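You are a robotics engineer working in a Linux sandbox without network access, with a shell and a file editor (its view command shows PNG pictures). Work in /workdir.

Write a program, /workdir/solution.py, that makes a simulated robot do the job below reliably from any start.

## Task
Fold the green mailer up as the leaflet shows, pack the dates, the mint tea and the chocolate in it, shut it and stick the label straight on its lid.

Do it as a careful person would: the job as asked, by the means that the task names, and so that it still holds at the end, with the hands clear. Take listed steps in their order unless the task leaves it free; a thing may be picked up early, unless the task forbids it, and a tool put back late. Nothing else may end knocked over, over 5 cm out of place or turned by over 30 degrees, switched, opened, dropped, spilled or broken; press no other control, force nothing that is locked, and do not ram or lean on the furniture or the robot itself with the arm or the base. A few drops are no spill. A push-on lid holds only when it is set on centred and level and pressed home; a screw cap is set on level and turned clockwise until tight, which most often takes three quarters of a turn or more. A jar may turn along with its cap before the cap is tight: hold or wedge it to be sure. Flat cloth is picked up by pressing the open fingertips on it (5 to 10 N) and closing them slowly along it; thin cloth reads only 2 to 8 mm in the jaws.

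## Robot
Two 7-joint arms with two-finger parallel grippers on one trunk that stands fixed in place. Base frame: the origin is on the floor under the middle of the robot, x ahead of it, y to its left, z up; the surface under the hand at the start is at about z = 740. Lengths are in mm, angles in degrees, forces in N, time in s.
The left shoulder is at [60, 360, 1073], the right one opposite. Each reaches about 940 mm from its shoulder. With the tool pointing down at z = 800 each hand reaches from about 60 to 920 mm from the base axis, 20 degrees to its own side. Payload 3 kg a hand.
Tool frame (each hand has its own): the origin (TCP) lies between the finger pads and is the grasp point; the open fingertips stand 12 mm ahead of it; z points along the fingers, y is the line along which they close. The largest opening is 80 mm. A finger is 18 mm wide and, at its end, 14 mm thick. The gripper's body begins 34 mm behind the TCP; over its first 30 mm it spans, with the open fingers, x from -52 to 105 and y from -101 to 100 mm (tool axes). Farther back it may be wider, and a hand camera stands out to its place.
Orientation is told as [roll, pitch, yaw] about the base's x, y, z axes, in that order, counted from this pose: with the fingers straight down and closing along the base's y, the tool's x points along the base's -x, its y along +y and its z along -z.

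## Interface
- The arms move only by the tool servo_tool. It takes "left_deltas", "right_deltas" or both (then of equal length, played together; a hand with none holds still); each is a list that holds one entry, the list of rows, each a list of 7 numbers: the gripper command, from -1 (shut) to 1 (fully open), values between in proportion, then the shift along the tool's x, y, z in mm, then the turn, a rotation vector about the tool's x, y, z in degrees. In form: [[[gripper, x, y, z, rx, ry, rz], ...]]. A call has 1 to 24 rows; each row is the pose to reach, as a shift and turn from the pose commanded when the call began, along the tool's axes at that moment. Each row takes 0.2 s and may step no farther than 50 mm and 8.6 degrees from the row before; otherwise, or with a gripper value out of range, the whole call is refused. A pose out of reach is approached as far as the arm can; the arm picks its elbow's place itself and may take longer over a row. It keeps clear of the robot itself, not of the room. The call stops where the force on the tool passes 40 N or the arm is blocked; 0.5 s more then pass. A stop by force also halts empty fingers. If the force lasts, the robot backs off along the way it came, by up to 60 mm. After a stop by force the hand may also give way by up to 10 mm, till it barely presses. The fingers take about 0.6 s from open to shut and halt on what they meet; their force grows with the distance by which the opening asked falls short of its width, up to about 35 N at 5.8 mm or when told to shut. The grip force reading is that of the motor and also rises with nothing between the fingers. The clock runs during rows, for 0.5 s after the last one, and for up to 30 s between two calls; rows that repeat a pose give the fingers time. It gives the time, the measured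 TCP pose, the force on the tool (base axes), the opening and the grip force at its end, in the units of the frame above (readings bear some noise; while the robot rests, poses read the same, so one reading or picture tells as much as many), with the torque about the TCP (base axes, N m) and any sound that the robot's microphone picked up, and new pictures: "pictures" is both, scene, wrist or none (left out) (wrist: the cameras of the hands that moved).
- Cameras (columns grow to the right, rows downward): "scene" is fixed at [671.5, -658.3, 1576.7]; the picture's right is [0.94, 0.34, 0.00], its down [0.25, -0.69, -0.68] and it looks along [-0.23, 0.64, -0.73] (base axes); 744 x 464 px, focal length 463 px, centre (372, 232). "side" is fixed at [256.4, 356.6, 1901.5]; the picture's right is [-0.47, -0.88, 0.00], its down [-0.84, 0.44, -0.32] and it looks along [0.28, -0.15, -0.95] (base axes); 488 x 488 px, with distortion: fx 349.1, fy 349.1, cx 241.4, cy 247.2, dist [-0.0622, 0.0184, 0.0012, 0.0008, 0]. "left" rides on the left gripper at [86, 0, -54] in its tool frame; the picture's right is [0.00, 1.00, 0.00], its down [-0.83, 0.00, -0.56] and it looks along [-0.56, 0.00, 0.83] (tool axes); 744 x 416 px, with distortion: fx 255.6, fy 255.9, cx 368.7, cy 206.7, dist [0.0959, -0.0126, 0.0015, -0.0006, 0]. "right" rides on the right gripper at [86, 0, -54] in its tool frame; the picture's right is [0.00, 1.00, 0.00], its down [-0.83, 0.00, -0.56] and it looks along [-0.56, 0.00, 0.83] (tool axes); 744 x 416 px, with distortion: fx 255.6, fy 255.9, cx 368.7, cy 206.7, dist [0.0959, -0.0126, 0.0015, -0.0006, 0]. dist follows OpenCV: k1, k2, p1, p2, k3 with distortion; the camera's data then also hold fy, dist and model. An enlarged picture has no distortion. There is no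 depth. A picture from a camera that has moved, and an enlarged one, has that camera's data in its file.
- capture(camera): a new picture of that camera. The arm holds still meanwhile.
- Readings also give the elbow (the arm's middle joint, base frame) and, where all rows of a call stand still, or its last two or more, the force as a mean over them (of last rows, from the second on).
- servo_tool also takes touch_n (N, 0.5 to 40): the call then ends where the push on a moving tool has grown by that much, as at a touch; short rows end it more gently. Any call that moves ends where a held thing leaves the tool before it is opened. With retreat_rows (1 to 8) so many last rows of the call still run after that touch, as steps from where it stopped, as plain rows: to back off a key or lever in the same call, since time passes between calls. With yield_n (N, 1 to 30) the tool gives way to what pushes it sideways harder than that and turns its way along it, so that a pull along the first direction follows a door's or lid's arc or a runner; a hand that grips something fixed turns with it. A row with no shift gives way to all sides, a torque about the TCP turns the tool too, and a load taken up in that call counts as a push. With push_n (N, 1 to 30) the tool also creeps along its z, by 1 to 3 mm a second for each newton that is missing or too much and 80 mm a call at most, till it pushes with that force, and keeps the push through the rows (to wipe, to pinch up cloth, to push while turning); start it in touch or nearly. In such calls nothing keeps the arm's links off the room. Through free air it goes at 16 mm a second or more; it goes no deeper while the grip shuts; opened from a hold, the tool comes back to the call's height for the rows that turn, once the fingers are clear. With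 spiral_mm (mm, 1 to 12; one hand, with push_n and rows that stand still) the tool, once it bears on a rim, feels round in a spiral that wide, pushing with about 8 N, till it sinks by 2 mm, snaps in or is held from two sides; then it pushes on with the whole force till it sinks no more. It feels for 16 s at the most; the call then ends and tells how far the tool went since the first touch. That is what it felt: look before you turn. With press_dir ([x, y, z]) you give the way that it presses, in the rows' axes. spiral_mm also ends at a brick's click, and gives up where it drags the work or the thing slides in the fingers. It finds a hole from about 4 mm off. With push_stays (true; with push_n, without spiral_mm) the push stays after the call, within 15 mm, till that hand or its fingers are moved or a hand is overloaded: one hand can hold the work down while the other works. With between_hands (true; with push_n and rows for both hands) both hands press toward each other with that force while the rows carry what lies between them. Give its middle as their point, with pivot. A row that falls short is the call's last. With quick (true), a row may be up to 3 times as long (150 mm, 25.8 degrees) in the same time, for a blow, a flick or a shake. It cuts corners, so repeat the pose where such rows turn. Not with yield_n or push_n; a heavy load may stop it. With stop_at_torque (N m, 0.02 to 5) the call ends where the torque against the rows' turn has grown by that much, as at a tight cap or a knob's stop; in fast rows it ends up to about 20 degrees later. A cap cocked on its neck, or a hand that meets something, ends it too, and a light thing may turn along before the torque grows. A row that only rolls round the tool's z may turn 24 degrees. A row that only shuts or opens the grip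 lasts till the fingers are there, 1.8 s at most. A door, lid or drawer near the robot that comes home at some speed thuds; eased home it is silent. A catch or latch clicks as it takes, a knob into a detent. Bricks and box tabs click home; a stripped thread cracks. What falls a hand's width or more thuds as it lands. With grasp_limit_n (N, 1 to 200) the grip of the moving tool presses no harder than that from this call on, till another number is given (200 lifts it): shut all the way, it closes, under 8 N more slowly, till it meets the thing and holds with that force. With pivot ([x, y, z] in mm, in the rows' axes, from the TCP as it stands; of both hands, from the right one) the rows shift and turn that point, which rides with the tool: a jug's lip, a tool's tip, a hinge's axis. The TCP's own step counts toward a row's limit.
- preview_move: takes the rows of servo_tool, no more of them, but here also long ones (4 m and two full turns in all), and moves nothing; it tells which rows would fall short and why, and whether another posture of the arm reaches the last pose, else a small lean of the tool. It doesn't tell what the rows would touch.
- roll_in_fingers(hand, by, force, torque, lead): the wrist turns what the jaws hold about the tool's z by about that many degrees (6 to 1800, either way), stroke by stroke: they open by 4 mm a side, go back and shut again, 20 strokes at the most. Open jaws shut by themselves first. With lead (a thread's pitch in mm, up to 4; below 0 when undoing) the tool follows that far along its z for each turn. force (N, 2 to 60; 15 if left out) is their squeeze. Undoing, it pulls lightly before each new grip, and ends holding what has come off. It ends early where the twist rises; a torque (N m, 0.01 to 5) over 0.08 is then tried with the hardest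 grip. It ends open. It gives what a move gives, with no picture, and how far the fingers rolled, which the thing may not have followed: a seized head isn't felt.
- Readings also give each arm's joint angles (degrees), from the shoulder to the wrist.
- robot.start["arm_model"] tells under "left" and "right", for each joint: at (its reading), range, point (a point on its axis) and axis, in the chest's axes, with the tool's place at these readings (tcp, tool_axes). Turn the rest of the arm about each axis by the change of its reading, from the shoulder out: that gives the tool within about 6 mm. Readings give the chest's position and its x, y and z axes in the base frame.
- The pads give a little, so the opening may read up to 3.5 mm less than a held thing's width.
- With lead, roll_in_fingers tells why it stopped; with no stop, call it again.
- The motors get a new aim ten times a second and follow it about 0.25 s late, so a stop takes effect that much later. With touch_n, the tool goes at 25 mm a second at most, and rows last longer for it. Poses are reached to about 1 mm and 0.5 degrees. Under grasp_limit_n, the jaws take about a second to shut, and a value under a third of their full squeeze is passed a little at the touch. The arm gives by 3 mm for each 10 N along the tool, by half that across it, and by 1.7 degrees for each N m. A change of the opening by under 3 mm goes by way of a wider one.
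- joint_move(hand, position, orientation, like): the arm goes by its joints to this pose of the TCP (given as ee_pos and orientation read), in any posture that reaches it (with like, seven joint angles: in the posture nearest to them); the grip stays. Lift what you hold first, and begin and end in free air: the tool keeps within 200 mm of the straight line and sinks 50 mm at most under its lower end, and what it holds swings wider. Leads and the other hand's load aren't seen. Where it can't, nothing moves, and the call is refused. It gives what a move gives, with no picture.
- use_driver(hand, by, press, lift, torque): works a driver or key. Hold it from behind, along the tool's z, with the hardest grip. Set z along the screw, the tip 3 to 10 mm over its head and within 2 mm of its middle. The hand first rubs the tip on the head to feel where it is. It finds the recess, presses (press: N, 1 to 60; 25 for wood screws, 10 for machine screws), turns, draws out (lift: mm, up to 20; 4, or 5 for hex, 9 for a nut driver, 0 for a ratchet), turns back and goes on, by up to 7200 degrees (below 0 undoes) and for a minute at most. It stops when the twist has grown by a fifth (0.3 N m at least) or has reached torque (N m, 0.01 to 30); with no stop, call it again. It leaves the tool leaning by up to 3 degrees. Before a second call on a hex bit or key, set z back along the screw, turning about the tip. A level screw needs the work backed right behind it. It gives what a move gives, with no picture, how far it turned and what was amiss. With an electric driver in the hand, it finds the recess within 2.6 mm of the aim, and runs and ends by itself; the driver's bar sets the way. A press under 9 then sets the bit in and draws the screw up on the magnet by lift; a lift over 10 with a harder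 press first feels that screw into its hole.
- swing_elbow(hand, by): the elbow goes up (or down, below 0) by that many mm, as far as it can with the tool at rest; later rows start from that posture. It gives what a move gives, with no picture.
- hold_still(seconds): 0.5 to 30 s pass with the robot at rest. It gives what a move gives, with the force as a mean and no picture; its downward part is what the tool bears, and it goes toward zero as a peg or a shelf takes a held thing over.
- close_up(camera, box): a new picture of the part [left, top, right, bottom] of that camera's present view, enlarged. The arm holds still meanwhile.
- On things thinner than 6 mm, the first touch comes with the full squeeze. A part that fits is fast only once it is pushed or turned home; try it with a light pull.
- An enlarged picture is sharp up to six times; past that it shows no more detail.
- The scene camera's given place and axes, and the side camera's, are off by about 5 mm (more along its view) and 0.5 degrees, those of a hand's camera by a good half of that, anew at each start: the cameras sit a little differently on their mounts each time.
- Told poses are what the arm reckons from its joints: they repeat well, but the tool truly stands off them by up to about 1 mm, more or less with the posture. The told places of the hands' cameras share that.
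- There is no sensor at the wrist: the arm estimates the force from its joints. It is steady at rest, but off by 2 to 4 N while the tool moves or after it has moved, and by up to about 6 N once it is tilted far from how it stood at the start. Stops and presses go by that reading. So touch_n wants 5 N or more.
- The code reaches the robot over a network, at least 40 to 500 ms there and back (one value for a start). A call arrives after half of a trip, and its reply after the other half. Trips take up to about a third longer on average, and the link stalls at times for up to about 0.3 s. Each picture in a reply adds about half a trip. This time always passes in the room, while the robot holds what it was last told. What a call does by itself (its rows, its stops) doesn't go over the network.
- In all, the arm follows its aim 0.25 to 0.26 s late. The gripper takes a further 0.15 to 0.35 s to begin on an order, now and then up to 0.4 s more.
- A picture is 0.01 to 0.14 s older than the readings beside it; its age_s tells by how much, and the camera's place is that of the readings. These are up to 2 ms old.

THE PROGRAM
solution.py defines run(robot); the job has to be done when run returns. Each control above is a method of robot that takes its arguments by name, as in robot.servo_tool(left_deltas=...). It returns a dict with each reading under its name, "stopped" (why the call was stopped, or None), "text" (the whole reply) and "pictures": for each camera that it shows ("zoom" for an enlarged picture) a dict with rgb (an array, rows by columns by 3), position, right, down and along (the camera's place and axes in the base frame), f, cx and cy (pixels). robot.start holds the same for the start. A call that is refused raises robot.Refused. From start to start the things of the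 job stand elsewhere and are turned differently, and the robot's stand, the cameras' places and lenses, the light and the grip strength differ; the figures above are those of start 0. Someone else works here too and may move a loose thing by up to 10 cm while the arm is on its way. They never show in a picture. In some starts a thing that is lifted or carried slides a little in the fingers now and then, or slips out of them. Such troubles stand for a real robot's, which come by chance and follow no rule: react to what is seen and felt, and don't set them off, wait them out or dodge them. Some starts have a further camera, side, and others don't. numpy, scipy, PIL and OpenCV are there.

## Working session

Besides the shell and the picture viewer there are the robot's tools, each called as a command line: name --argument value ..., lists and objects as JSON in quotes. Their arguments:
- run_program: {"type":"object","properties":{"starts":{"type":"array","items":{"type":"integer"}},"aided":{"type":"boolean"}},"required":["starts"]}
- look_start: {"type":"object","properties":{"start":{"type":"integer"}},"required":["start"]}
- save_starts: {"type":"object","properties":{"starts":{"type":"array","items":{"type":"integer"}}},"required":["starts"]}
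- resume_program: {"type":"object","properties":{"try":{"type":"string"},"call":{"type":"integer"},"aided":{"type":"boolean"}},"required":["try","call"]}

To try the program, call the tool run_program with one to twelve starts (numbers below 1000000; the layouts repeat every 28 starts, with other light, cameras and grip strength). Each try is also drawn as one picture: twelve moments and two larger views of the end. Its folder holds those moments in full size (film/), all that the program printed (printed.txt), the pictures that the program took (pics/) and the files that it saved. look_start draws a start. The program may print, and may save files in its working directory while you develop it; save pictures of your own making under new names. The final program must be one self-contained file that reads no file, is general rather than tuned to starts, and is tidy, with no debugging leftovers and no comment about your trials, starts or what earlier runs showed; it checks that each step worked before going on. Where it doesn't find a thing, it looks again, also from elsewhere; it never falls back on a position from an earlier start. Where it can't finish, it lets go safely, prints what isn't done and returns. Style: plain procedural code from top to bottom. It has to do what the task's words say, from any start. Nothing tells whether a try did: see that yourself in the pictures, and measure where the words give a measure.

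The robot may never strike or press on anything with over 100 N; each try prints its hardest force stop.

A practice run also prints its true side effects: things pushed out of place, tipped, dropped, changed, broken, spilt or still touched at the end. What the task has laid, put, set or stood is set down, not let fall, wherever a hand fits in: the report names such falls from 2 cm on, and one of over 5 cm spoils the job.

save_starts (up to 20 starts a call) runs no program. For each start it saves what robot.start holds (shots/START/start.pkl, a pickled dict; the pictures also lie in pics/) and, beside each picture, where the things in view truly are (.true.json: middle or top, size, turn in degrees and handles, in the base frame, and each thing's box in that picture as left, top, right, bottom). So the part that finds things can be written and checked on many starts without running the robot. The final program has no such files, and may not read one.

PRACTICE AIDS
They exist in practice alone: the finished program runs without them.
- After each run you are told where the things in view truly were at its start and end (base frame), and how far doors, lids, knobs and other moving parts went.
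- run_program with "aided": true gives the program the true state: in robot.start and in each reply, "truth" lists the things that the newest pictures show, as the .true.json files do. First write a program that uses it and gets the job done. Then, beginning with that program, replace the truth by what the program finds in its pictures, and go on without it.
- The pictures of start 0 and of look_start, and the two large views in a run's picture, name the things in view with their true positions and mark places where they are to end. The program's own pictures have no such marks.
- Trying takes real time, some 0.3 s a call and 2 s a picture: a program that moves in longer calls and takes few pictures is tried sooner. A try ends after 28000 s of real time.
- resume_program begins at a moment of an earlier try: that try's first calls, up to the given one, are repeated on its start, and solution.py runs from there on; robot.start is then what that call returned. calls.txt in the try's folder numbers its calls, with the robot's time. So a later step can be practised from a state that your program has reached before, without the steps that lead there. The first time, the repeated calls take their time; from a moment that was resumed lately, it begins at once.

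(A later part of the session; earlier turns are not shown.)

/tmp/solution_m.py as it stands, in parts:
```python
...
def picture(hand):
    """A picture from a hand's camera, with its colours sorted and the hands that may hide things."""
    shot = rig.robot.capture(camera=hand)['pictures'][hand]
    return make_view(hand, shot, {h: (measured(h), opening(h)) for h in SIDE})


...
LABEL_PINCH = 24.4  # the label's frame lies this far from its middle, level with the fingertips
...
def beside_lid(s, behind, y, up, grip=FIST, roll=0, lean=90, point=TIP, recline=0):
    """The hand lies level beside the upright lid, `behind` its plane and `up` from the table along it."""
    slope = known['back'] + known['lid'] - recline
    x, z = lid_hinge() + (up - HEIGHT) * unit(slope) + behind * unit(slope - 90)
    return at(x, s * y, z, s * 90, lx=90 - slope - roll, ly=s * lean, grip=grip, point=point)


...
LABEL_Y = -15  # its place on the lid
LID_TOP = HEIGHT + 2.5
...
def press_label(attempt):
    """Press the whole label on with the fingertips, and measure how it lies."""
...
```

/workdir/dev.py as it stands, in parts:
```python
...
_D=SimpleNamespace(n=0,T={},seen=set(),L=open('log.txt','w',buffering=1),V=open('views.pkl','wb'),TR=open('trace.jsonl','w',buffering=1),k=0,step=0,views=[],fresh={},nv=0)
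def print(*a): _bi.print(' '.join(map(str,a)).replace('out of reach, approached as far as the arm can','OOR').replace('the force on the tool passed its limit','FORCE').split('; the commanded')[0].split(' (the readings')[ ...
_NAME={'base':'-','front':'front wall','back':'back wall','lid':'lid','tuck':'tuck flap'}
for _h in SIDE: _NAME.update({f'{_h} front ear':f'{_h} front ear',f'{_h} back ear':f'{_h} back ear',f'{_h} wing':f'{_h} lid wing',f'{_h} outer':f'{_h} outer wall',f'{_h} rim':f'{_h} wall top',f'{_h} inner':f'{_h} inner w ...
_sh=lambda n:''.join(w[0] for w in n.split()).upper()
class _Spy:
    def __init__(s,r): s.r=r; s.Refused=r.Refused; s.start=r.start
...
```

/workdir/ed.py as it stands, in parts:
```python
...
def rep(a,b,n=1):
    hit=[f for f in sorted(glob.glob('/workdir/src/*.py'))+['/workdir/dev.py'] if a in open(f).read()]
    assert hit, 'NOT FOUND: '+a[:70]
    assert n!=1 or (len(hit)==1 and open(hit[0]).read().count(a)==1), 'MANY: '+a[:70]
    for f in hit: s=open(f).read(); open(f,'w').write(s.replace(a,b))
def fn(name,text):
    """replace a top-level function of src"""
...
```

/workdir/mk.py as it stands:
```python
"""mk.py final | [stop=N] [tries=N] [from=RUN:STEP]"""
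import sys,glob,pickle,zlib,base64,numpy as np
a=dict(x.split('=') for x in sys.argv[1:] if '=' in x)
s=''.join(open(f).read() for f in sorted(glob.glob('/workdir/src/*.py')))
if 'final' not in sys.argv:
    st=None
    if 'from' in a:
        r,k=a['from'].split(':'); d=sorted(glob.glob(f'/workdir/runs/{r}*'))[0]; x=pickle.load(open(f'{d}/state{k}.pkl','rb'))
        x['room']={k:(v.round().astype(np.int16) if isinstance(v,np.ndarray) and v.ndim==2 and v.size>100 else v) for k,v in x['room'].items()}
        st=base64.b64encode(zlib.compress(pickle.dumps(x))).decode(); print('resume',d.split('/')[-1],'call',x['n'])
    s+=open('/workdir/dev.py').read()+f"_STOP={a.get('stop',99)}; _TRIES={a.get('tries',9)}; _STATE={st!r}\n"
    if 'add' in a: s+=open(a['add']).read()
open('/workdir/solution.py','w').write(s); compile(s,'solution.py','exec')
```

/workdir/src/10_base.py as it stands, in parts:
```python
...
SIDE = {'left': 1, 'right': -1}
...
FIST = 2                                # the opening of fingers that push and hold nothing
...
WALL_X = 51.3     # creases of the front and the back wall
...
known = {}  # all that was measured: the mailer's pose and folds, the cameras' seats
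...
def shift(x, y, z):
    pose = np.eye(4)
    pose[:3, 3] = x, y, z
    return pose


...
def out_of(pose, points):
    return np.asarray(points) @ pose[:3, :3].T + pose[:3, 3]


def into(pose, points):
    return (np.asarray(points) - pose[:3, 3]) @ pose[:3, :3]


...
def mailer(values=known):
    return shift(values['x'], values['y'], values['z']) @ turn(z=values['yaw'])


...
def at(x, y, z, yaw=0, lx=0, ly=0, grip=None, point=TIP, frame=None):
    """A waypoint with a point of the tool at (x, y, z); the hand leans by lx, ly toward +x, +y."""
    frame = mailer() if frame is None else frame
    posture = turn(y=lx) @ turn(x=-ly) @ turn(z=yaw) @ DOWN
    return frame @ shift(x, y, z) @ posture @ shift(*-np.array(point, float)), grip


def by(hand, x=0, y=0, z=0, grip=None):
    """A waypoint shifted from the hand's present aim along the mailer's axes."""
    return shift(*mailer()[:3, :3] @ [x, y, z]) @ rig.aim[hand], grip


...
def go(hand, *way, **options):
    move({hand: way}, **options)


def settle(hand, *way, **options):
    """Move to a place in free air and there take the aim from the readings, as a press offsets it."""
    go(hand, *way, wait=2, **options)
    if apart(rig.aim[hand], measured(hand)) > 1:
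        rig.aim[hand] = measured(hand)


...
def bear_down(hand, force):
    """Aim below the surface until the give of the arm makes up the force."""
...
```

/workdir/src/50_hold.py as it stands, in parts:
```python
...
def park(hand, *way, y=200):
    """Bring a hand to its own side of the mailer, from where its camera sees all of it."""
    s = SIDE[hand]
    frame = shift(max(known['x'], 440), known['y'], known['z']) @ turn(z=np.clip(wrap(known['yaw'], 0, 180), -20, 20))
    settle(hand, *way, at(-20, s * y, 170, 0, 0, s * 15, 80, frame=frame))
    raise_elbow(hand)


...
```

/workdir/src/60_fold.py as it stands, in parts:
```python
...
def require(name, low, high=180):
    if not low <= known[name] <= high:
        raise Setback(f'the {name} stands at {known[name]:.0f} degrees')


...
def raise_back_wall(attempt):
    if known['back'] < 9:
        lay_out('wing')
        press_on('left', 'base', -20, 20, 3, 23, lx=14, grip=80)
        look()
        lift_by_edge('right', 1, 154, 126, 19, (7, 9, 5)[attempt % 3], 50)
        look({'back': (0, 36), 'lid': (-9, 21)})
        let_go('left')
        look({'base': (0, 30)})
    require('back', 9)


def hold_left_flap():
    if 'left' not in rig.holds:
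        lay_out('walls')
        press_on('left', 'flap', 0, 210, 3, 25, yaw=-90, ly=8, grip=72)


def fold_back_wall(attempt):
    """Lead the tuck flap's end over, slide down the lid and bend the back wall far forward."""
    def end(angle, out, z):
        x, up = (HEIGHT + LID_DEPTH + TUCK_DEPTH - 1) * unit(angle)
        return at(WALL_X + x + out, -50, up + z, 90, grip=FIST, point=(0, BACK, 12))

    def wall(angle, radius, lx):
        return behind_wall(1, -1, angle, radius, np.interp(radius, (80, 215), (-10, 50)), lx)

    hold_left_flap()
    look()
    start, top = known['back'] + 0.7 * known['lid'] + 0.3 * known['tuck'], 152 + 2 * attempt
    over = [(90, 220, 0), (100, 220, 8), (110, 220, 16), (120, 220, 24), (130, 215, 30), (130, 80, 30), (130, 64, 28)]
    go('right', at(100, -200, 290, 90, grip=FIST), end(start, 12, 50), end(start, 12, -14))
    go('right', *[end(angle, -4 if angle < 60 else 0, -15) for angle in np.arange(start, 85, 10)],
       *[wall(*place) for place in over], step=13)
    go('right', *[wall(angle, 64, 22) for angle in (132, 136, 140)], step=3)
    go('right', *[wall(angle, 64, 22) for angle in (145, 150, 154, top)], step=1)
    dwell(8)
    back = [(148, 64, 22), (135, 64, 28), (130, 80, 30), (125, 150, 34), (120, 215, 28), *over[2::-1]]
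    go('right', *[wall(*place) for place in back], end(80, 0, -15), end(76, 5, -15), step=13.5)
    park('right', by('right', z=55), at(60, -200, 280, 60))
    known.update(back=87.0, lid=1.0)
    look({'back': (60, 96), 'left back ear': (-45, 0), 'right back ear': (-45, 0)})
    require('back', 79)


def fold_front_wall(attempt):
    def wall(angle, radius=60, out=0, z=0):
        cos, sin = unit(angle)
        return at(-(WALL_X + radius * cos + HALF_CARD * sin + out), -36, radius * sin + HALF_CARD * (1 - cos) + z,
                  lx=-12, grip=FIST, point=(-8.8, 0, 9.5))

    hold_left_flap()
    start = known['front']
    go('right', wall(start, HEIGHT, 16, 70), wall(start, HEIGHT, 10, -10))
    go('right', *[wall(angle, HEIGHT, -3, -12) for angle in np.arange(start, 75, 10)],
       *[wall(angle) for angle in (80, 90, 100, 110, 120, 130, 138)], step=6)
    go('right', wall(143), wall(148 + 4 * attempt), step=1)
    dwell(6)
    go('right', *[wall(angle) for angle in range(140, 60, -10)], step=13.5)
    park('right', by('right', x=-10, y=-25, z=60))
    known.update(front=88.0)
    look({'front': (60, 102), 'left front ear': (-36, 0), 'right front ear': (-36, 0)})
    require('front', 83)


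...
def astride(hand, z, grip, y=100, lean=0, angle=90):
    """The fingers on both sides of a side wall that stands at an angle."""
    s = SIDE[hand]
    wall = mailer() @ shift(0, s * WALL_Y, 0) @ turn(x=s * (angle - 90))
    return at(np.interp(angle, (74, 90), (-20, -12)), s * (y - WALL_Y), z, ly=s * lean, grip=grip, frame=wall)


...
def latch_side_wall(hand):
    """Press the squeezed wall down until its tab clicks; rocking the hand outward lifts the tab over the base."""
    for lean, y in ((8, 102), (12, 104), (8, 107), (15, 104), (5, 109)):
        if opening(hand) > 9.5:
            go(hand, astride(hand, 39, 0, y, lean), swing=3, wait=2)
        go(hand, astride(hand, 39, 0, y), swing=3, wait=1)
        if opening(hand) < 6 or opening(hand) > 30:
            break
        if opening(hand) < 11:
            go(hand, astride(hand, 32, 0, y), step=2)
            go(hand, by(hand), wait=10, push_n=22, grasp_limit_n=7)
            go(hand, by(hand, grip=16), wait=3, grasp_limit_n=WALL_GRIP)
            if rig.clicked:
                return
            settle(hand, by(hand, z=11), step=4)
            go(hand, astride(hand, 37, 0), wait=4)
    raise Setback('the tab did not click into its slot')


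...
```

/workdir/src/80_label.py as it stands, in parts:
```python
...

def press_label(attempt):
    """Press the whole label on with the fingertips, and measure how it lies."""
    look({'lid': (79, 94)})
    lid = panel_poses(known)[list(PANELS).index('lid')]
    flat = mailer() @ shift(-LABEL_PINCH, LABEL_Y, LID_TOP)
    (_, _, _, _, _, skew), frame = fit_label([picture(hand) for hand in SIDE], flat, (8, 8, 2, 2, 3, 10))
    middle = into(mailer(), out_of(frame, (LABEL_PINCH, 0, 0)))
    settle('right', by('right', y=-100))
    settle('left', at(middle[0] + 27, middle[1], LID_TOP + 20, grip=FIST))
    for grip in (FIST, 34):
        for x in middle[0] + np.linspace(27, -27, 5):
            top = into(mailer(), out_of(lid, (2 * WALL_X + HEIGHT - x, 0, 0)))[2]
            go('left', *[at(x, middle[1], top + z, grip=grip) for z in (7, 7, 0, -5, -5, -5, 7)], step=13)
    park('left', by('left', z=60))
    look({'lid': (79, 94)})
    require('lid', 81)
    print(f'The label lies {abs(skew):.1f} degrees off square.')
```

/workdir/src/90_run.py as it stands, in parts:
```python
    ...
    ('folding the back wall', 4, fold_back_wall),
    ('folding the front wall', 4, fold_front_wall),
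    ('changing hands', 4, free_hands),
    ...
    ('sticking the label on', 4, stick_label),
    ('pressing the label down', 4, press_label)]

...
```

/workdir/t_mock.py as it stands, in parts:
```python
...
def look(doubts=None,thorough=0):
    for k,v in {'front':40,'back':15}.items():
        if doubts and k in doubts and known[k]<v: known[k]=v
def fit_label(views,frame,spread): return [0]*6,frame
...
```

View /workdir/runs/075_start28/film.png

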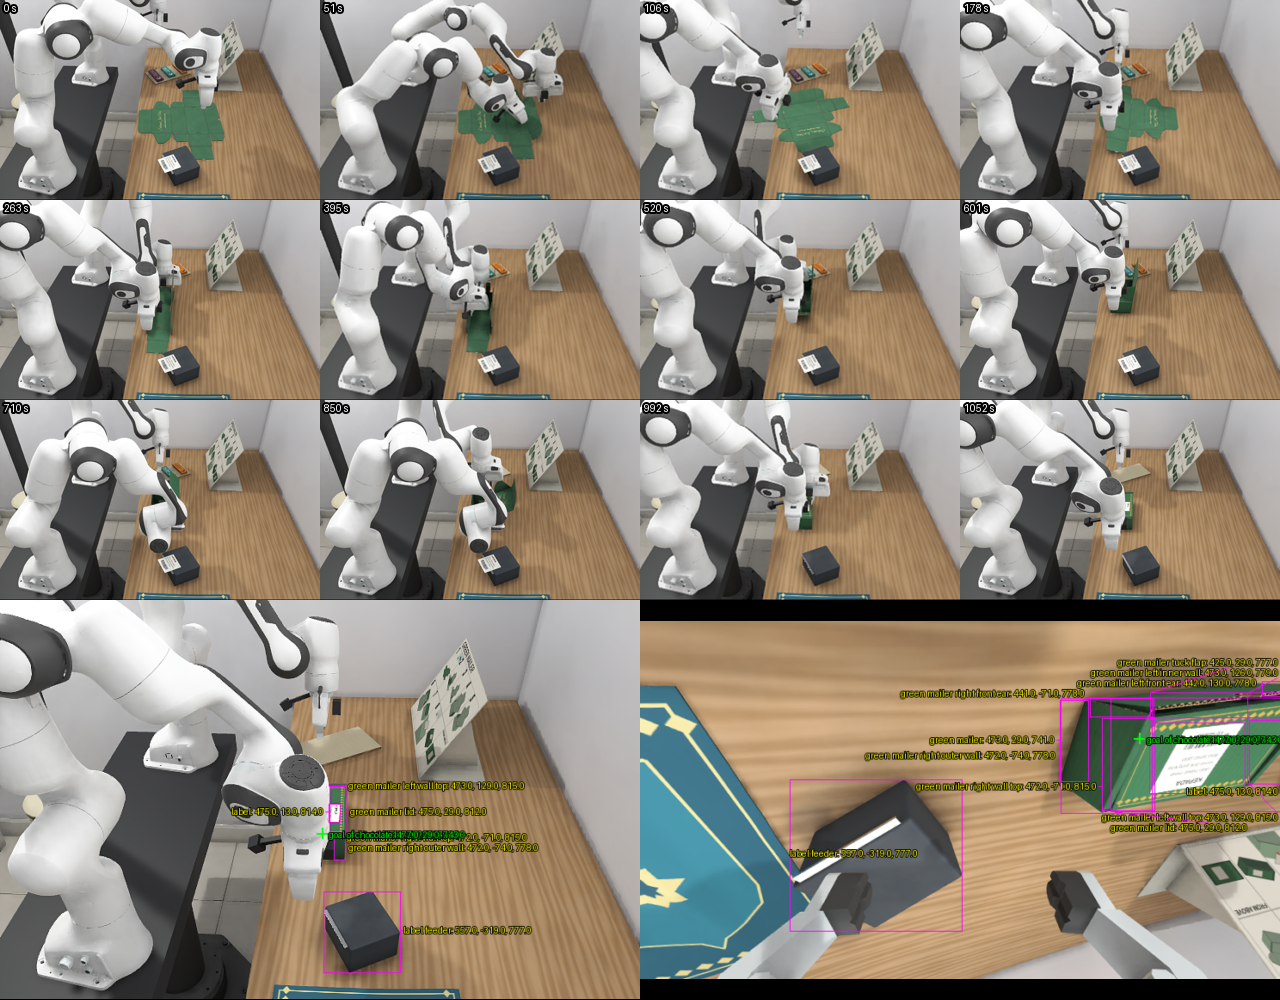

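```bash
cd /workdir && cat ed.py | head -30 && python3 - <<'E'
exec(open('ed.py').read())
rep("(7, 9, 5)[attempt % 3]","(5.3, 5.3, 6.5, 4.5)[attempt % 4]")
rep("""            go(hand, astride(hand, 32, 0, y), step=2)
            go(hand, by(hand), wait=10, push_n=22, grasp_limit_n=7)""","""            go(hand, astride(hand, 32, 0, y), step=2, grasp_limit_n=200)
            go(hand, by(hand), wait=10, push_n=force, grasp_limit_n=7)""")
rep("for lean, y in ((8, 102), (12, 104), (8, 107), (15, 104), (5, 109)):","for lean, y, force in ((8, 102, 22), (12, 104, 28), (8, 107, 28), (15, 104, 30), (5, 109, 30)):")
rep("look({'back': (60, 96), 'left back ear'","look({'back': (60, 96), 'lid': (-2, 19), 'left back ear'")
rep("def fold_front_wall(attempt):",'''def straighten_lid(attempt):
    """A lid that has kinked forward would be in the side flaps' way: pinch its wing and bend it back."""
    def pinch(grip, y=126, up=130, recline=0):
        return beside_lid(-1, 0, y, up, grip, lean=52, recline=recline)

    if known['lid'] > 5:
        hold_left_flap()
        go('right', pinch(50, 200, 190), pinch(50), step=20)
        go('right', *[pinch(0)] * 5, *[pinch(0, recline=angle) for angle in np.linspace(0, 30 + 5 * attempt, 8)], wait=10)
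        go('right', *[pinch(0, recline=angle) for angle in (24, 18, 12)], *[pinch(50, recline=12)] * 5)
        park('right', pinch(50, 200, 190, 12))
        known['lid'] = 0.0
        look({'back': (60, 96), 'lid': (-15, 18)})
    require('lid', -20, 5)


def fold_front_wall(attempt):''')
rep("""    ('folding the front wall', 4""","""    ('straightening the lid', 4, straighten_lid),
    ('folding the front wall', 4""")
fn('press_label','''def press_label(attempt):
    """Press the whole label on with the fingertips, and measure how it lies."""
    look({'lid': (79, 94)})
    flat = mailer() @ shift(-LABEL_PINCH, LABEL_Y, LID_TOP)
    (*_, skew), frame = fit_label([picture(hand) for hand in SIDE], flat, (8, 8, 2, 2, 3, 10))
    middle, y, _ = into(mailer(), out_of(frame, (LABEL_PINCH, 0, 0)))
    settle('right', by('right', y=-100))
    settle('left', at(middle + 27, y, LID_TOP + 20, grip=FIST))
    for grip in (FIST, 34):
        for x in middle + np.linspace(27, -27, 5):
            top = LID_TOP - (WALL_X - x) / 20  # the shut lid slopes a little into the box
            go('left', by('left', z=12), at(x, y, top + 9, grip=grip), at(x, y, top + 1.5), step=13)
            bear_down('left', 10)
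    park('left', by('left', z=60))
    look({'lid': (79, 94)})
    require('lid', 81)
    print(f'The label lies {abs(skew):.1f} degrees off square.')
''')
E
cat > x/kink.py <<'E'

_lbe=lift_by_edge
def lift_by_edge(hand,end,length,y,skew,squeeze,top):
    _lbe(hand,end,length,y,skew,8.7 if end==1 and _D.kink else squeeze,top)
_run3=run
def run(robot):
    _D.kink=True; _run3(robot)
E
python3 mk.py stop=9 add=x/kink.py
```

```text
import glob
def rep(a,b,n=1):
    hit=[f for f in sorted(glob.glob('/workdir/src/*.py'))+['/workdir/dev.py'] if a in open(f).read()]
    assert hit, 'NOT FOUND: '+a[:70]
    assert n!=1 or (len(hit)==1 and open(hit[0]).read().count(a)==1), 'MANY: '+a[:70]
    for f in hit: s=open(f).read(); open(f,'w').write(s.replace(a,b))
def fn(name,text):
    """replace a top-level function of src"""
    import re
    for f in sorted(glob.glob('/workdir/src/*.py')):
        s=open(f).read(); m=re.search(r'^def '+name+r'\(.*?(?=^\n\n\S|\Z)',s,re.S|re.M)
        if m:
            new=text.strip('\n')+'\n' if text.strip() else ''
            open(f,'w').write((s[:m.start()]+new+s[m.end():]+('\n' if m.end()==len(s) else '')).replace('\n\n\n\n\n','\n\n\n').replace('\n\n\n\n','\n\n\n')); return
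    raise Exception('no '+name)
```

run_program --starts '[52,53,47]' --aided true

```text
start 52: the program ran to its end; ended at 412 s after 194 calls; force stops 1, the hardest at 40 N; side effects: parcel front is still touched; picture: runs/076_start52/film.png
truly, at the start (base frame, mm): green mailer middle [406.0, -34.0, 741.0], turned -116.0 degrees; dates middle [592.0, 343.0, 757.0], turned -110.0 degrees; green mailer inside top [410.0, -35.0, 743.0], turned -116.0 degrees; mint tea middle [512.0, 373.0, 757.0], turned -110.0 degrees; chocolate middle [432.0, 402.0, 757.0], turned -110.0 degrees; label middle [453.0, -409.0, 815.0], turned -117.0 degrees; green mailer tuck flap middle [637.0, -147.0, 741.0], turned to -0.0 degrees (shut 90.0, open 0.0); beige work board middle [512.0, 373.0, 744.0], turned -110.0 degrees; green mailer lid middle [563.0, -111.0, 741.0], turned to -0.0 degrees (shut 90.0, open 0.0); green mailer right lid wing middle [510.0, -217.0, 741.0], turned to 0.0 degrees (shut 90.0, open 0.0); green mailer back wall middle [486.0, -73.0, 741.0], turned to -0.0 degrees (shut 90.0, open 0.0); green mailer left lid wing middle [615.0, -4.0, 741.0], turned to 0.0 degrees (shut 90.0, open 0.0); green mailer right back ear middle [430.0, -182.0, 741.0], turned to 0.0 degrees (shut 90.0, open 0.0); label feeder middle [495.0, -431.0, 777.0], turned -117.0 degrees; green mailer left inner wall middle [503.0, 163.0, 741.0], turned to 0.0 degrees (shut 90.0, open 0.0); green mailer left back ear middle [538.0, 38.0, 741.0], turned to 0.0 degrees (shut 90.0, open 0.0)
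truly, at the end (base frame, mm): green mailer middle [461.0, -23.0, 742.0], turned -95.0 degrees; dates middle [592.0, 343.0, 757.0], turned -110.0 degrees; green mailer inside top [465.0, -24.0, 743.0], turned -95.0 degrees; mint tea middle [512.0, 373.0, 757.0], turned -110.0 degrees; chocolate middle [432.0, 402.0, 757.0], turned -110.0 degrees; label middle [453.0, -409.0, 815.0], turned -117.0 degrees; green mailer front wall middle [407.0, -18.0, 778.0], turned to 86.2 degrees (shut 90.0, open 0.0); green mailer right front ear middle [393.0, -140.0, 776.0], turned to -5.0 degrees (shut 90.0, open 0.0); green mailer right outer wall middle [448.0, -163.0, 742.0], turned to 0.6 degrees (shut 90.0, open 0.0); green mailer left lid wing middle [526.0, 90.0, 864.0], turned to 1.4 degrees (shut 90.0, open 0.0); green mailer back wall middle [513.0, -28.0, 779.0], turned to 87.4 degrees (shut 90.0, open 0.0); green mailer right back ear middle [506.0, -150.0, 777.0], turned to -9.5 degrees (shut 90.0, open 0.0); green mailer right lid wing middle [500.0, -146.0, 864.0], turned to 9.0 degrees (shut 90.0, open 0.0); green mailer lid middle [516.0, -28.0, 865.0], turned to 1.3 degrees (shut 90.0, open 0.0); green mailer right wall top middle [444.0, -202.0, 743.0], turned to 0.3 degrees (shut 90.0, open 0.0); green mailer left wall top middle [470.0, 77.0, 815.0], turned to 89.9 degrees (shut 90.0, open 0.0)
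truly, parts that move: green mailer tuck flap turns from 90 (shut) to 0 (open) degrees: -0 at the start, -0 to 6.2 on the way, 1.2 at the end; green mailer lid turns from 90 (shut) to 0 (open) degrees: -0 at the start, -0.8 to 14.8 on the way, 1.3 at the end; green mailer right lid wing turns from 90 (shut) to 0 (open) degrees: 0 at the start, 0 to 24.2 on the way, 9 at the end; green mailer back wall turns from 90 (shut) to 0 (open) degrees: -0 at the start, -0 to 148.1 on the way, 87.4 at the end; green mailer left lid wing turns from 90 (shut) to 0 (open) degrees: 0 at the start, 0 to 9.2 on the way, 1.4 at the end; green mailer right back ear turns from 90 (shut) to 0 (open) degrees: 0 at the start, -27.8 to 0 on the way, -9.5 at the end; green mailer left inner wall turns from 90 (shut) to 0 (open) degrees: 0 at the start, -0.1 to 111.1 on the way, 89.5 at the end; green mailer left back ear turns from 90 (shut) to 0 (open) degrees: 0 at the start, -27.8 to 147.2 on the way, 89.4 at the end

start 53: the program ran to its end; ended at 380 s after 166 calls; force stops 0; side effects: parcel front is still touched; picture: runs/076_start53/film.png
truly, at the start (base frame, mm): green mailer middle [501.0, -42.0, 741.0], turned -93.0 degrees; dates middle [560.0, 455.0, 757.0], turned 14.0 degrees; green mailer inside top [505.0, -42.0, 743.0], turned -93.0 degrees; mint tea middle [580.0, 372.0, 757.0], turned 14.0 degrees; chocolate middle [601.0, 290.0, 757.0], turned 14.0 degrees; label middle [586.0, -425.0, 815.0], turned -108.0 degrees; green mailer right back ear middle [581.0, -169.0, 741.0], turned to 0.0 degrees (shut 90.0, open 0.0); green mailer right outer wall middle [493.0, -182.0, 741.0], turned to -0.0 degrees (shut 90.0, open 0.0); green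 mailer right wall top middle [491.0, -221.0, 741.0], turned to 0.0 degrees (shut 90.0, open 0.0); green mailer right inner wall middle [489.0, -260.0, 741.0], turned to 0.0 degrees (shut 90.0, open 0.0); green mailer right lid wing middle [668.0, -171.0, 741.0], turned to 0.0 degrees (shut 90.0, open 0.0); green mailer right front ear middle [408.0, -159.0, 741.0], turned to -0.0 degrees (shut 90.0, open 0.0); green mailer back wall middle [590.0, -47.0, 741.0], turned to -0.0 degrees (shut 90.0, open 0.0); beige work board middle [580.0, 372.0, 744.0], turned 14.0 degrees; green mailer lid middle [676.0, -52.0, 741.0], turned to -0.0 degrees (shut 90.0, open 0.0); green mailer left inner wall middle [514.0, 176.0, 741.0], turned to 0.0 degrees (shut 90.0, open 0.0)
truly, at the end (base frame, mm): green mailer middle [509.0, -39.0, 742.0], turned -93.0 degrees; dates middle [560.0, 455.0, 757.0], turned 14.0 degrees; green mailer inside top [513.0, -39.0, 743.0], turned -93.0 degrees; mint tea middle [580.0, 372.0, 757.0], turned 14.0 degrees; chocolate middle [601.0, 290.0, 757.0], turned 14.0 degrees; label middle [586.0, -425.0, 815.0], turned -108.0 degrees; green mailer front wall middle [455.0, -36.0, 778.0], turned to 85.9 degrees (shut 90.0, open 0.0); green mailer right front ear middle [447.0, -158.0, 776.0], turned to -2.9 degrees (shut 90.0, open 0.0); green mailer right outer wall middle [501.0, -179.0, 742.0], turned to 0.6 degrees (shut 90.0, open 0.0); green mailer left lid wing middle [572.0, 76.0, 863.0], turned to 1.3 degrees (shut 90.0, open 0.0); green mailer back wall middle [562.0, -42.0, 778.0], turned to 87.2 degrees (shut 90.0, open 0.0); green mailer right back ear middle [559.0, -165.0, 776.0], turned to -9.7 degrees (shut 90.0, open 0.0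); green mailer right lid wing middle [556.0, -161.0, 863.0], turned to 5.3 degrees (shut 90.0, open 0.0); green mailer lid middle [565.0, -42.0, 864.0], turned to 1.4 degrees (shut 90.0, open 0.0); green mailer right wall top middle [498.0, -219.0, 742.0], turned to 0.3 degrees (shut 90.0, open 0.0); green mailer left wall top middle [515.0, 61.0, 815.0], turned to 89.6 degrees (shut 90.0, open 0.0)
truly, parts that move: green mailer right back ear turns from 90 (shut) to 0 (open) degrees: 0 at the start, -27.8 to 0 on the way, -9.7 at the end; green mailer right outer wall turns from 90 (shut) to 0 (open) degrees: -0 at the start, -0 to 2.3 on the way, 0.6 at the end; green mailer right wall top turns from 90 (shut) to 0 (open) degrees: 0 at the start, 0 to 0.4 on the way, 0.3 at the end; green mailer right inner wall turns from 90 (shut) to 0 (open) degrees: 0 at the start, 0 to 0.2 on the way, 0.2 at the end; green mailer right lid wing turns from 90 (shut) to 0 (open) degrees: 0 at the start, 0 to 19.3 on the way, 5.3 at the end; green mailer right front ear turns from 90 (shut) to 0 (open) degrees: -0 at the start, -15.5 to -0 on the way, -2.9 at the end; green mailer back wall turns from 90 (shut) to 0 (open) degrees: -0 at the start, -0 to 148.1 on the way, 87.2 at the end; green mailer lid turns from 90 (shut) to 0 (open) degrees: -0 at the start, -15.6 to 24.6 on the way, 1.4 at the end

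start 47: the program ran to its end; ended at 422 s after 199 calls; force stops 0; side effects: parcel front is still touched; picture: runs/076_start47/film.png
truly, at the start (base frame, mm): green mailer middle [559.0, 16.0, 741.0], turned -66.0 degrees; dates middle [624.0, 380.0, 757.0], turned 151.0 degrees; green mailer inside top [562.0, 18.0, 743.0], turned -66.0 degrees; mint tea middle [665.0, 455.0, 757.0], turned 151.0 degrees; chocolate middle [707.0, 529.0, 757.0], turned 151.0 degrees; label middle [650.0, -407.0, 815.0], turned -76.0 degrees; green mailer right front ear middle [531.0, -131.0, 741.0], turned to -0.0 degrees (shut 90.0, open 0.0); green mailer right outer wall middle [616.0, -111.0, 741.0], turned to -0.0 degrees (shut 90.0, open 0.0); green mailer right wall top middle [633.0, -148.0, 741.0], turned to 0.0 degrees (shut 90.0, open 0.0); green mailer right inner wall middle [649.0, -183.0, 741.0], turned to 0.0 degrees (shut 90.0, open 0.0); green mailer left inner wall middle [468.0, 215.0, 741.0], turned to 0.0 degrees (shut 90.0, open 0.0); green mailer front wall middle [479.0, -20.0, 741.0], turned to -0.0 degrees (shut 90.0, open 0.0); green mailer left wall top middle [484.0, 180.0, 741.0], turned to 0.0 degrees (shut 90.0, open 0.0); green mailer right back ear middle [688.0, -60.0, 741.0], turned to 0.0 degrees (shut 90.0, open 0.0); green mailer left outer wall middle [501.0, 144.0, 741.0], turned to -0.0 degrees (shut 90.0, open 0.0); green mailer left back ear middle [586.0, 164.0, 741.0], turned to 0.0 degrees (shut 90.0, open 0.0)
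truly, at the end (base frame, mm): green mailer middle [540.0, -111.0, 742.0], turned -99.0 degrees; dates middle [624.0, 380.0, 757.0], turned 151.0 degrees; green mailer inside top [544.0, -112.0, 743.0], turned -99.0 degrees; mint tea middle [665.0, 455.0, 757.0], turned 151.0 degrees; chocolate middle [707.0, 529.0, 757.0], turned 151.0 degrees; label middle [650.0, -407.0, 815.0], turned -76.0 degrees; green mailer front wall middle [487.0, -103.0, 778.0], turned to 86.4 degrees (shut 90.0, open 0.0); green mailer right front ear middle [467.0, -224.0, 776.0], turned to -3.7 degrees (shut 90.0, open 0.0); green mailer right outer wall middle [519.0, -249.0, 742.0], turned to 0.6 degrees (shut 90.0, open 0.0); green mailer back wall middle [594.0, -119.0, 778.0], turned to 85.6 degrees (shut 90.0, open 0.0); green mailer left lid wing middle [621.0, -3.0, 863.0], turned to 1.4 degrees (shut 90.0, open 0.0); green mailer right back ear middle [579.0, -241.0, 776.0], turned to -9.3 degrees (shut 90.0, open 0.0); green mailer right lid wing middle [584.0, -238.0, 863.0], turned to 3.6 degrees (shut 90.0, open 0.0); green mailer right wall top middle [513.0, -289.0, 742.0], turned to 0.4 degrees (shut 90.0, open 0.0); green mailer lid middle [604.0, -121.0, 864.0], turned to -4.3 degrees (shut 90.0, open 0.0); green mailer left wall top middle [555.0, -12.0, 815.0], turned to 89.5 degrees (shut 90.0, open 0.0)
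truly, parts that move: green mailer right front ear turns from 90 (shut) to 0 (open) degrees: -0 at the start, -15.9 to -0 on the way, -3.7 at the end; green mailer right outer wall turns from 90 (shut) to 0 (open) degrees: -0 at the start, -0 to 2.3 on the way, 0.6 at the end; green mailer right wall top turns from 90 (shut) to 0 (open) degrees: 0 at the start, 0 to 0.4 on the way, 0.4 at the end; green mailer right inner wall turns from 90 (shut) to 0 (open) degrees: 0 at the start, 0 to 0 on the way, -0 at the end; green mailer left inner wall turns from 90 (shut) to 0 (open) degrees: 0 at the start, -0.1 to 113.6 on the way, 90 at the end; green mailer front wall turns from 90 (shut) to 0 (open) degrees: -0 at the start, -0 to 143.7 on the way, 86.4 at the end; green mailer left wall top turns from 90 (shut) to 0 (open) degrees: 0 at the start, -0.6 to 94.6 on the way, 89.5 at the end; green mailer right back ear turns from 90 (shut) to 0 (open) degrees: 0 at the start, -27.8 to 0.1 on the way, -9.3 at the end
```

```bash
cd /workdir; for s in 47 52 53; do grep -B2 -A5 "^#4 " runs/076_start$s/log.txt | cut -c1-140; grep "!\[" runs/076_start$s/log.txt | grep -v "elbow\|held thing"| cut -c1-150; done; python3 tf.py '076*' 4 right BW,L,RLW,box; python3 x/edge.py '076*' 2
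```

```text
  [109] v39 q.97(222) (532,-111,-9) err(-0.6,0.8,-0.3) B=88 L=6 LBE=-14/-12 RBE=-15/-12
  T B=88 L=5 LBE=-12 RBE=-12
#4 [110] t=226 straightening the lid
  [116] v41 q.98(234) (532,-111,-9) err(-0.6,0.7,-0.4) B=86 L=-7
  T L=-6
#5 [117] t=246 folding the front wall
  [126] v43 q.99(305) (538,-112,-8) err(0.1,1.1,-0.3) F=84 LFE=-4/-4 RFE=-3/-4
  T F=85 LFE=-4 RFE=-4
  [110] v39 q.97(221) (452,-25,-7) err(-1.1,0.7,0.3) B=87 L=2 LBE=-14/-13 RBE=-15/-13
  T B=148 LBE=-13 RBE=-13
#4 [111] t=227 straightening the lid
#5 [112] t=227 folding the front wall
  [121] v41 q.97(286) (458,-26,-6) err(-0.4,1.0,0.3) F=85 LFE=-5/-5 RFE=-5/-5
  T F=85 B=88 LFE=-5 RFE=-5
#6 [122] t=254 changing hands
  [129] v43 q.98(530) (458,-27,-6) err(-0.5,0.1,0.4)
  ![60] ['raise_back_wall:949', 'lift_by_edge:1654', 'lift_by_edge:912'] stopped in row 12 (left hand): FORCE at 40 N
  [76] v27 q.97(225) (503,-41,-5) err(-0.3,2.0,-0.1) B=90 L=11 LBE=-15/-13 RBE=-14/-13
  T B=90 L=11 LBE=-13 RBE=-13
#4 [77] t=170 straightening the lid
  [83] v29 q.98(229) (503,-41,-5) err(-1.1,2.0,-0.0) B=87 L=-1
  T L=-1
#5 [84] t=191 folding the front wall
  [93] v31 q.98(300) (508,-41,-4) err(-0.3,1.5,-0.1) F=84 LFE=-3/-3 RFE=-2/-3
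  T F=85 LFE=-3 RFE=-3
== 076_start47
111 996 (48,-125,130)g50 F(-1,-0,1) L=5 RLW=5  box [533.0, -112.0] -9.0 0
112 997 (82,-125,127)g3 F(2,0,5) L=-19 RLW=1  box [532.0, -112.0] -10.0 0
113 998 (61,-125,130)g50 F(-2,-1,2) L=-6 RLW=4  box [532.0, -112.0] -9.0 0
114 765 (-22,-198,170)g80 F(-2,0,1) RLW=4  box [533.0, -112.0] -9.0 0
== 076_start52
== 076_start53
78 996 (39,-125,131)g50 F(1,-1,-1) L=11 RLW=6  box [504.0, -43.0] -5.0 0
79 997 (71,-125,130)g3 F(1,-1,2) L=-16 RLW=1  box [503.0, -43.0] -5.0 0
80 998 (52,-125,132)g51 F(-0,0,-3) L=-1 RLW=5  box [503.0, -43.0] -5.0 0
81 765 (-22,-198,171)g80 F(-0,-0,-1) RLW=5  box [504.0, -43.0] -5.0 0
47 r H21 | P(13,-1,0) H(-8,3,21) d-1 a0 | P(6,-2,3) H(-3,1,20) d-1 a37
52 r H26 | P(2,-1,-1) H(1,0,4) d-2 a0 STOP row 12 (left hand): the force on the to
52 r H24 | P(11,-4,-1) H(-8,3,23) d-2 a0 | P(6,-2,1) H(-6,4,23) d-2 a36
53 r H21 | P(13,-4,1) H(-10,5,22) d-2 a0 | P(4,-0,4) H(-9,5,22) d-2 a32
```

```bash
cd /workdir && python3 mk.py && python3 -c "
import random; random.seed(5)
print([28*random.randint(100,35000)+l for l in (2,3,6,9,14,18,20,4,7,8,10,12)])"
```

```text
[471522, 660691, 975414, 56009, 857234, 459806, 97964, 290616, 210539, 685028, 863530, 455264]
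```

run_program --starts '[471522,660691,975414,56009,857234,459806,97964,290616,210539,685028,863530,455264]'

```text
start 471522: the program ran to its end; ended at 1182 s after 491 calls; force stops 0; side effects: none; picture: runs/077_start471522/film.png
truly, at the start (base frame, mm): green mailer middle [564.0, 95.0, 741.0], turned -60.0 degrees; dates middle [707.0, 394.0, 757.0], turned -106.0 degrees; green mailer inside top [568.0, 97.0, 743.0], turned -60.0 degrees; mint tea middle [626.0, 418.0, 757.0], turned -106.0 degrees; chocolate middle [544.0, 443.0, 757.0], turned -106.0 degrees; label middle [609.0, -311.0, 815.0], turned -73.0 degrees; green mailer right front ear middle [551.0, -55.0, 741.0], turned to -0.0 degrees (shut 90.0, open 0.0); green mailer right wall top middle [654.0, -61.0, 741.0], turned to 0.0 degrees (shut 90.0, open 0.0); green mailer right inner wall middle [674.0, -95.0, 741.0], turned to 0.0 degrees (shut 90.0, open 0.0); green mailer right outer wall middle [634.0, -26.0, 741.0], turned to -0.0 degrees (shut 90.0, open 0.0); label feeder middle [655.0, -297.0, 777.0], turned -73.0 degrees; green mailer left inner wall middle [455.0, 284.0, 741.0], turned to 0.0 degrees (shut 90.0, open 0.0); green mailer left wall top middle [475.0, 251.0, 741.0], turned to 0.0 degrees (shut 90.0, open 0.0); green mailer right back ear middle [701.0, 32.0, 741.0], turned to 0.0 degrees (shut 90.0, open 0.0); green mailer front wall middle [488.0, 51.0, 741.0], turned to -0.0 degrees (shut 90.0, open 0.0); green mailer left outer wall middle [494.0, 216.0, 741.0], turned to -0.0 degrees (shut 90.0, open 0.0)
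truly, at the end (base frame, mm): green mailer middle [533.0, 28.0, 741.0], turned -91.0 degrees; dates middle [539.0, 30.0, 751.0], turned -91.0 degrees; green mailer inside top [537.0, 28.0, 743.0], turned -91.0 degrees; mint tea middle [538.0, 27.0, 767.0], turned -91.0 degrees; chocolate middle [539.0, 27.0, 783.0], turned -91.0 degrees; label middle [541.0, 8.0, 814.0], turned -91.0 degrees; green mailer left wall top middle [534.0, 128.0, 815.0], turned to 85.0 degrees (shut 90.0, open 0.0); green mailer left outer wall middle [534.0, 131.0, 778.0], turned to 89.6 degrees (shut 90.0, open 0.0); green mailer left front ear middle [502.0, 128.0, 779.0], turned to 89.4 degrees (shut 90.0, open 0.0); green mailer left inner wall middle [534.0, 124.0, 779.0], turned to 94.4 degrees (shut 90.0, open 0.0); green mailer left lid wing middle [545.0, 117.0, 785.0], turned to 95.4 degrees (shut 90.0, open 0.0); green mailer left back ear middle [566.0, 127.0, 779.0], turned to 89.4 degrees (shut 90.0, open 0.0); label feeder middle [655.0, -297.0, 777.0], turned -73.0 degrees; green mailer right wall top middle [532.0, -73.0, 815.0], turned to 86.6 degrees (shut 90.0, open 0.0); green mailer lid middle [542.0, 28.0, 812.0], turned to 98.0 degrees (shut 90.0, open 0.0); green mailer right outer wall middle [532.0, -76.0, 778.0], turned to 89.6 degrees (shut 90.0, open 0.0)
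truly, parts that move: green mailer right front ear turns from 90 (shut) to 0 (open) degrees: -0 at the start, -16.2 to 145.8 on the way, 89.4 at the end; green mailer right wall top turns from 90 (shut) to 0 (open) degrees: 0 at the start, 0 to 94.3 on the way, 86.6 at the end; green mailer right inner wall turns from 90 (shut) to 0 (open) degrees: 0 at the start, 0 to 109.5 on the way, 92.8 at the end; green mailer right outer wall turns from 90 (shut) to 0 (open) degrees: -0 at the start, -0 to 90.3 on the way, 89.6 at the end; green mailer left inner wall turns from 90 (shut) to 0 (open) degrees: 0 at the start, -0.1 to 109.8 on the way, 94.4 at the end; green mailer left wall top turns from 90 (shut) to 0 (open) degrees: 0 at the start, -0.6 to 90.3 on the way, 85 at the end; green mailer right back ear turns from 90 (shut) to 0 (open) degrees: 0 at the start, -27.8 to 147.9 on the way, 89.4 at the end; green mailer front wall turns from 90 (shut) to 0 (open) degrees: -0 at the start, -0 to 143.8 on the way, 83.6 at the end

start 660691: the program ran to its end; ended at 1116 s after 524 calls; force stops 2, the hardest at 40 N; side effects: none; picture: runs/077_start660691/film.png
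truly, at the start (base frame, mm): green mailer middle [530.0, 12.0, 741.0], turned -78.0 degrees; dates middle [496.0, 490.0, 757.0], turned 23.0 degrees; green mailer inside top [534.0, 13.0, 743.0], turned -78.0 degrees; mint tea middle [529.0, 412.0, 757.0], turned 23.0 degrees; chocolate middle [561.0, 333.0, 757.0], turned 23.0 degrees; label middle [590.0, -355.0, 815.0], turned -106.0 degrees; beige work board middle [529.0, 412.0, 744.0], turned 23.0 degrees; green mailer front wall middle [445.0, -7.0, 741.0], turned to -0.0 degrees (shut 90.0, open 0.0); green mailer right front ear middle [472.0, -126.0, 741.0], turned to -0.0 degrees (shut 90.0, open 0.0); green mailer right outer wall middle [560.0, -125.0, 741.0], turned to -0.0 degrees (shut 90.0, open 0.0); green mailer left inner wall middle [484.0, 226.0, 741.0], turned to 0.0 degrees (shut 90.0, open 0.0); green mailer right wall top middle [568.0, -164.0, 741.0], turned to 0.0 degrees (shut 90.0, open 0.0); green mailer back wall middle [617.0, 31.0, 741.0], turned to -0.0 degrees (shut 90.0, open 0.0); green mailer right back ear middle [641.0, -90.0, 741.0], turned to 0.0 degrees (shut 90.0, open 0.0); green mailer left wall top middle [492.0, 188.0, 741.0], turned to 0.0 degrees (shut 90.0, open 0.0); green mailer right inner wall middle [577.0, -202.0, 741.0], turned to 0.0 degrees (shut 90.0, open 0.0)
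truly, at the end (base frame, mm): green mailer middle [496.0, -11.0, 741.0], turned -82.0 degrees; dates middle [499.0, -5.0, 751.0], turned -83.0 degrees; green mailer inside top [500.0, -10.0, 743.0], turned -82.0 degrees; mint tea middle [500.0, -7.0, 767.0], turned -82.0 degrees; chocolate middle [499.0, -9.0, 783.0], turned -82.0 degrees; label middle [503.0, -26.0, 814.0], turned -83.0 degrees; green mailer left wall top middle [482.0, 89.0, 815.0], turned to 84.7 degrees (shut 90.0, open 0.0); green mailer left outer wall middle [482.0, 92.0, 778.0], turned to 89.6 degrees (shut 90.0, open 0.0); green mailer left front ear middle [450.0, 84.0, 779.0], turned to 89.4 degrees (shut 90.0, open 0.0); green mailer left inner wall middle [483.0, 85.0, 780.0], turned to 94.8 degrees (shut 90.0, open 0.0); green mailer left lid wing middle [492.0, 80.0, 785.0], turned to 94.2 degrees (shut 90.0, open 0.0); green mailer left back ear middle [513.0, 93.0, 778.0], turned to 89.4 degrees (shut 90.0, open 0.0); label feeder middle [636.0, -368.0, 777.0], turned -106.0 degrees; green mailer right wall top middle [509.0, -110.0, 815.0], turned to 86.9 degrees (shut 90.0, open 0.0); green mailer lid middle [502.0, -10.0, 812.0], turned to 96.3 degrees (shut 90.0, open 0.0); green mailer right outer wall middle [510.0, -113.0, 778.0], turned to 89.6 degrees (shut 90.0, open 0.0)
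truly, parts that move: green mailer front wall turns from 90 (shut) to 0 (open) degrees: -0 at the start, -0 to 144.9 on the way, 83.1 at the end; green mailer right front ear turns from 90 (shut) to 0 (open) degrees: -0 at the start, -18.7 to 147.6 on the way, 89.4 at the end; green mailer right outer wall turns from 90 (shut) to 0 (open) degrees: -0 at the start, -0 to 90.3 on the way, 89.6 at the end; green mailer left inner wall turns from 90 (shut) to 0 (open) degrees: 0 at the start, -0.1 to 112.5 on the way, 94.8 at the end; green mailer right wall top turns from 90 (shut) to 0 (open) degrees: 0 at the start, 0 to 90 on the way, 86.9 at the end; green mailer back wall turns from 90 (shut) to 0 (open) degrees: -0 at the start, -0 to 147.4 on the way, 86.3 at the end; green mailer right back ear turns from 90 (shut) to 0 (open) degrees: 0 at the start, -26.8 to 146.7 on the way, 89.4 at the end; green mailer left wall top turns from 90 (shut) to 0 (open) degrees: 0 at the start, -0.7 to 95.1 on the way, 84.7 at the end

start 975414: the program ran to its end; ended at 1065 s after 490 calls; force stops 0; side effects: none; picture: runs/077_start975414/film.png
truly, at the start (base frame, mm): green mailer middle [390.0, 9.0, 741.0], turned -77.0 degrees; dates middle [599.0, 434.0, 757.0], turned -7.0 degrees; green mailer inside top [394.0, 10.0, 743.0], turned -77.0 degrees; mint tea middle [589.0, 349.0, 757.0], turned -7.0 degrees; chocolate middle [579.0, 265.0, 757.0], turned -7.0 degrees; label middle [490.0, -306.0, 815.0], turned -82.0 degrees; green mailer right lid wing middle [586.0, -68.0, 741.0], turned to 0.0 degrees (shut 90.0, open 0.0); green mailer right back ear middle [502.0, -91.0, 741.0], turned to 0.0 degrees (shut 90.0, open 0.0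); label feeder middle [538.0, -299.0, 777.0], turned -82.0 degrees; green mailer right outer wall middle [422.0, -127.0, 741.0], turned to -0.0 degrees (shut 90.0, open 0.0); green mailer right wall top middle [430.0, -166.0, 741.0], turned to 0.0 degrees (shut 90.0, open 0.0); green mailer lid middle [560.0, 48.0, 741.0], turned to -0.0 degrees (shut 90.0, open 0.0); green mailer right inner wall middle [439.0, -204.0, 741.0], turned to 0.0 degrees (shut 90.0, open 0.0); green mailer back wall middle [476.0, 29.0, 741.0], turned to -0.0 degrees (shut 90.0, open 0.0); green mailer tuck flap middle [641.0, 67.0, 741.0], turned to -0.0 degrees (shut 90.0, open 0.0); beige work board middle [589.0, 349.0, 744.0], turned -7.0 degrees
truly, at the end (base frame, mm): green mailer middle [391.0, -3.0, 741.0], turned -80.0 degrees; dates middle [396.0, 1.0, 751.0], turned -80.0 degrees; green mailer inside top [395.0, -2.0, 743.0], turned -80.0 degrees; mint tea middle [396.0, -2.0, 767.0], turned -80.0 degrees; chocolate middle [395.0, -1.0, 783.0], turned -80.0 degrees; label middle [395.0, -20.0, 814.0], turned -80.0 degrees; green mailer left wall top middle [373.0, 96.0, 815.0], turned to 85.8 degrees (shut 90.0, open 0.0); label feeder middle [538.0, -299.0, 777.0], turned -82.0 degrees; green mailer left outer wall middle [373.0, 99.0, 778.0], turned to 89.6 degrees (shut 90.0, open 0.0); green mailer left back ear middle [401.0, 100.0, 776.0], turned to 89.5 degrees (shut 90.0, open 0.0); green mailer left lid wing middle [378.0, 85.0, 786.0], turned to 95.6 degrees (shut 90.0, open 0.0); green mailer left inner wall middle [374.0, 92.0, 779.0], turned to 93.6 degrees (shut 90.0, open 0.0); green mailer left front ear middle [341.0, 90.0, 779.0], turned to 89.4 degrees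 (shut 90.0, open 0.0); green mailer lid middle [392.0, -3.0, 812.0], turned to 91.8 degrees (shut 90.0, open 0.0); green mailer right wall top middle [409.0, -102.0, 815.0], turned to 88.0 degrees (shut 90.0, open 0.0); green mailer back wall middle [442.0, 6.0, 778.0], turned to 90.8 degrees (shut 90.0, open 0.0)
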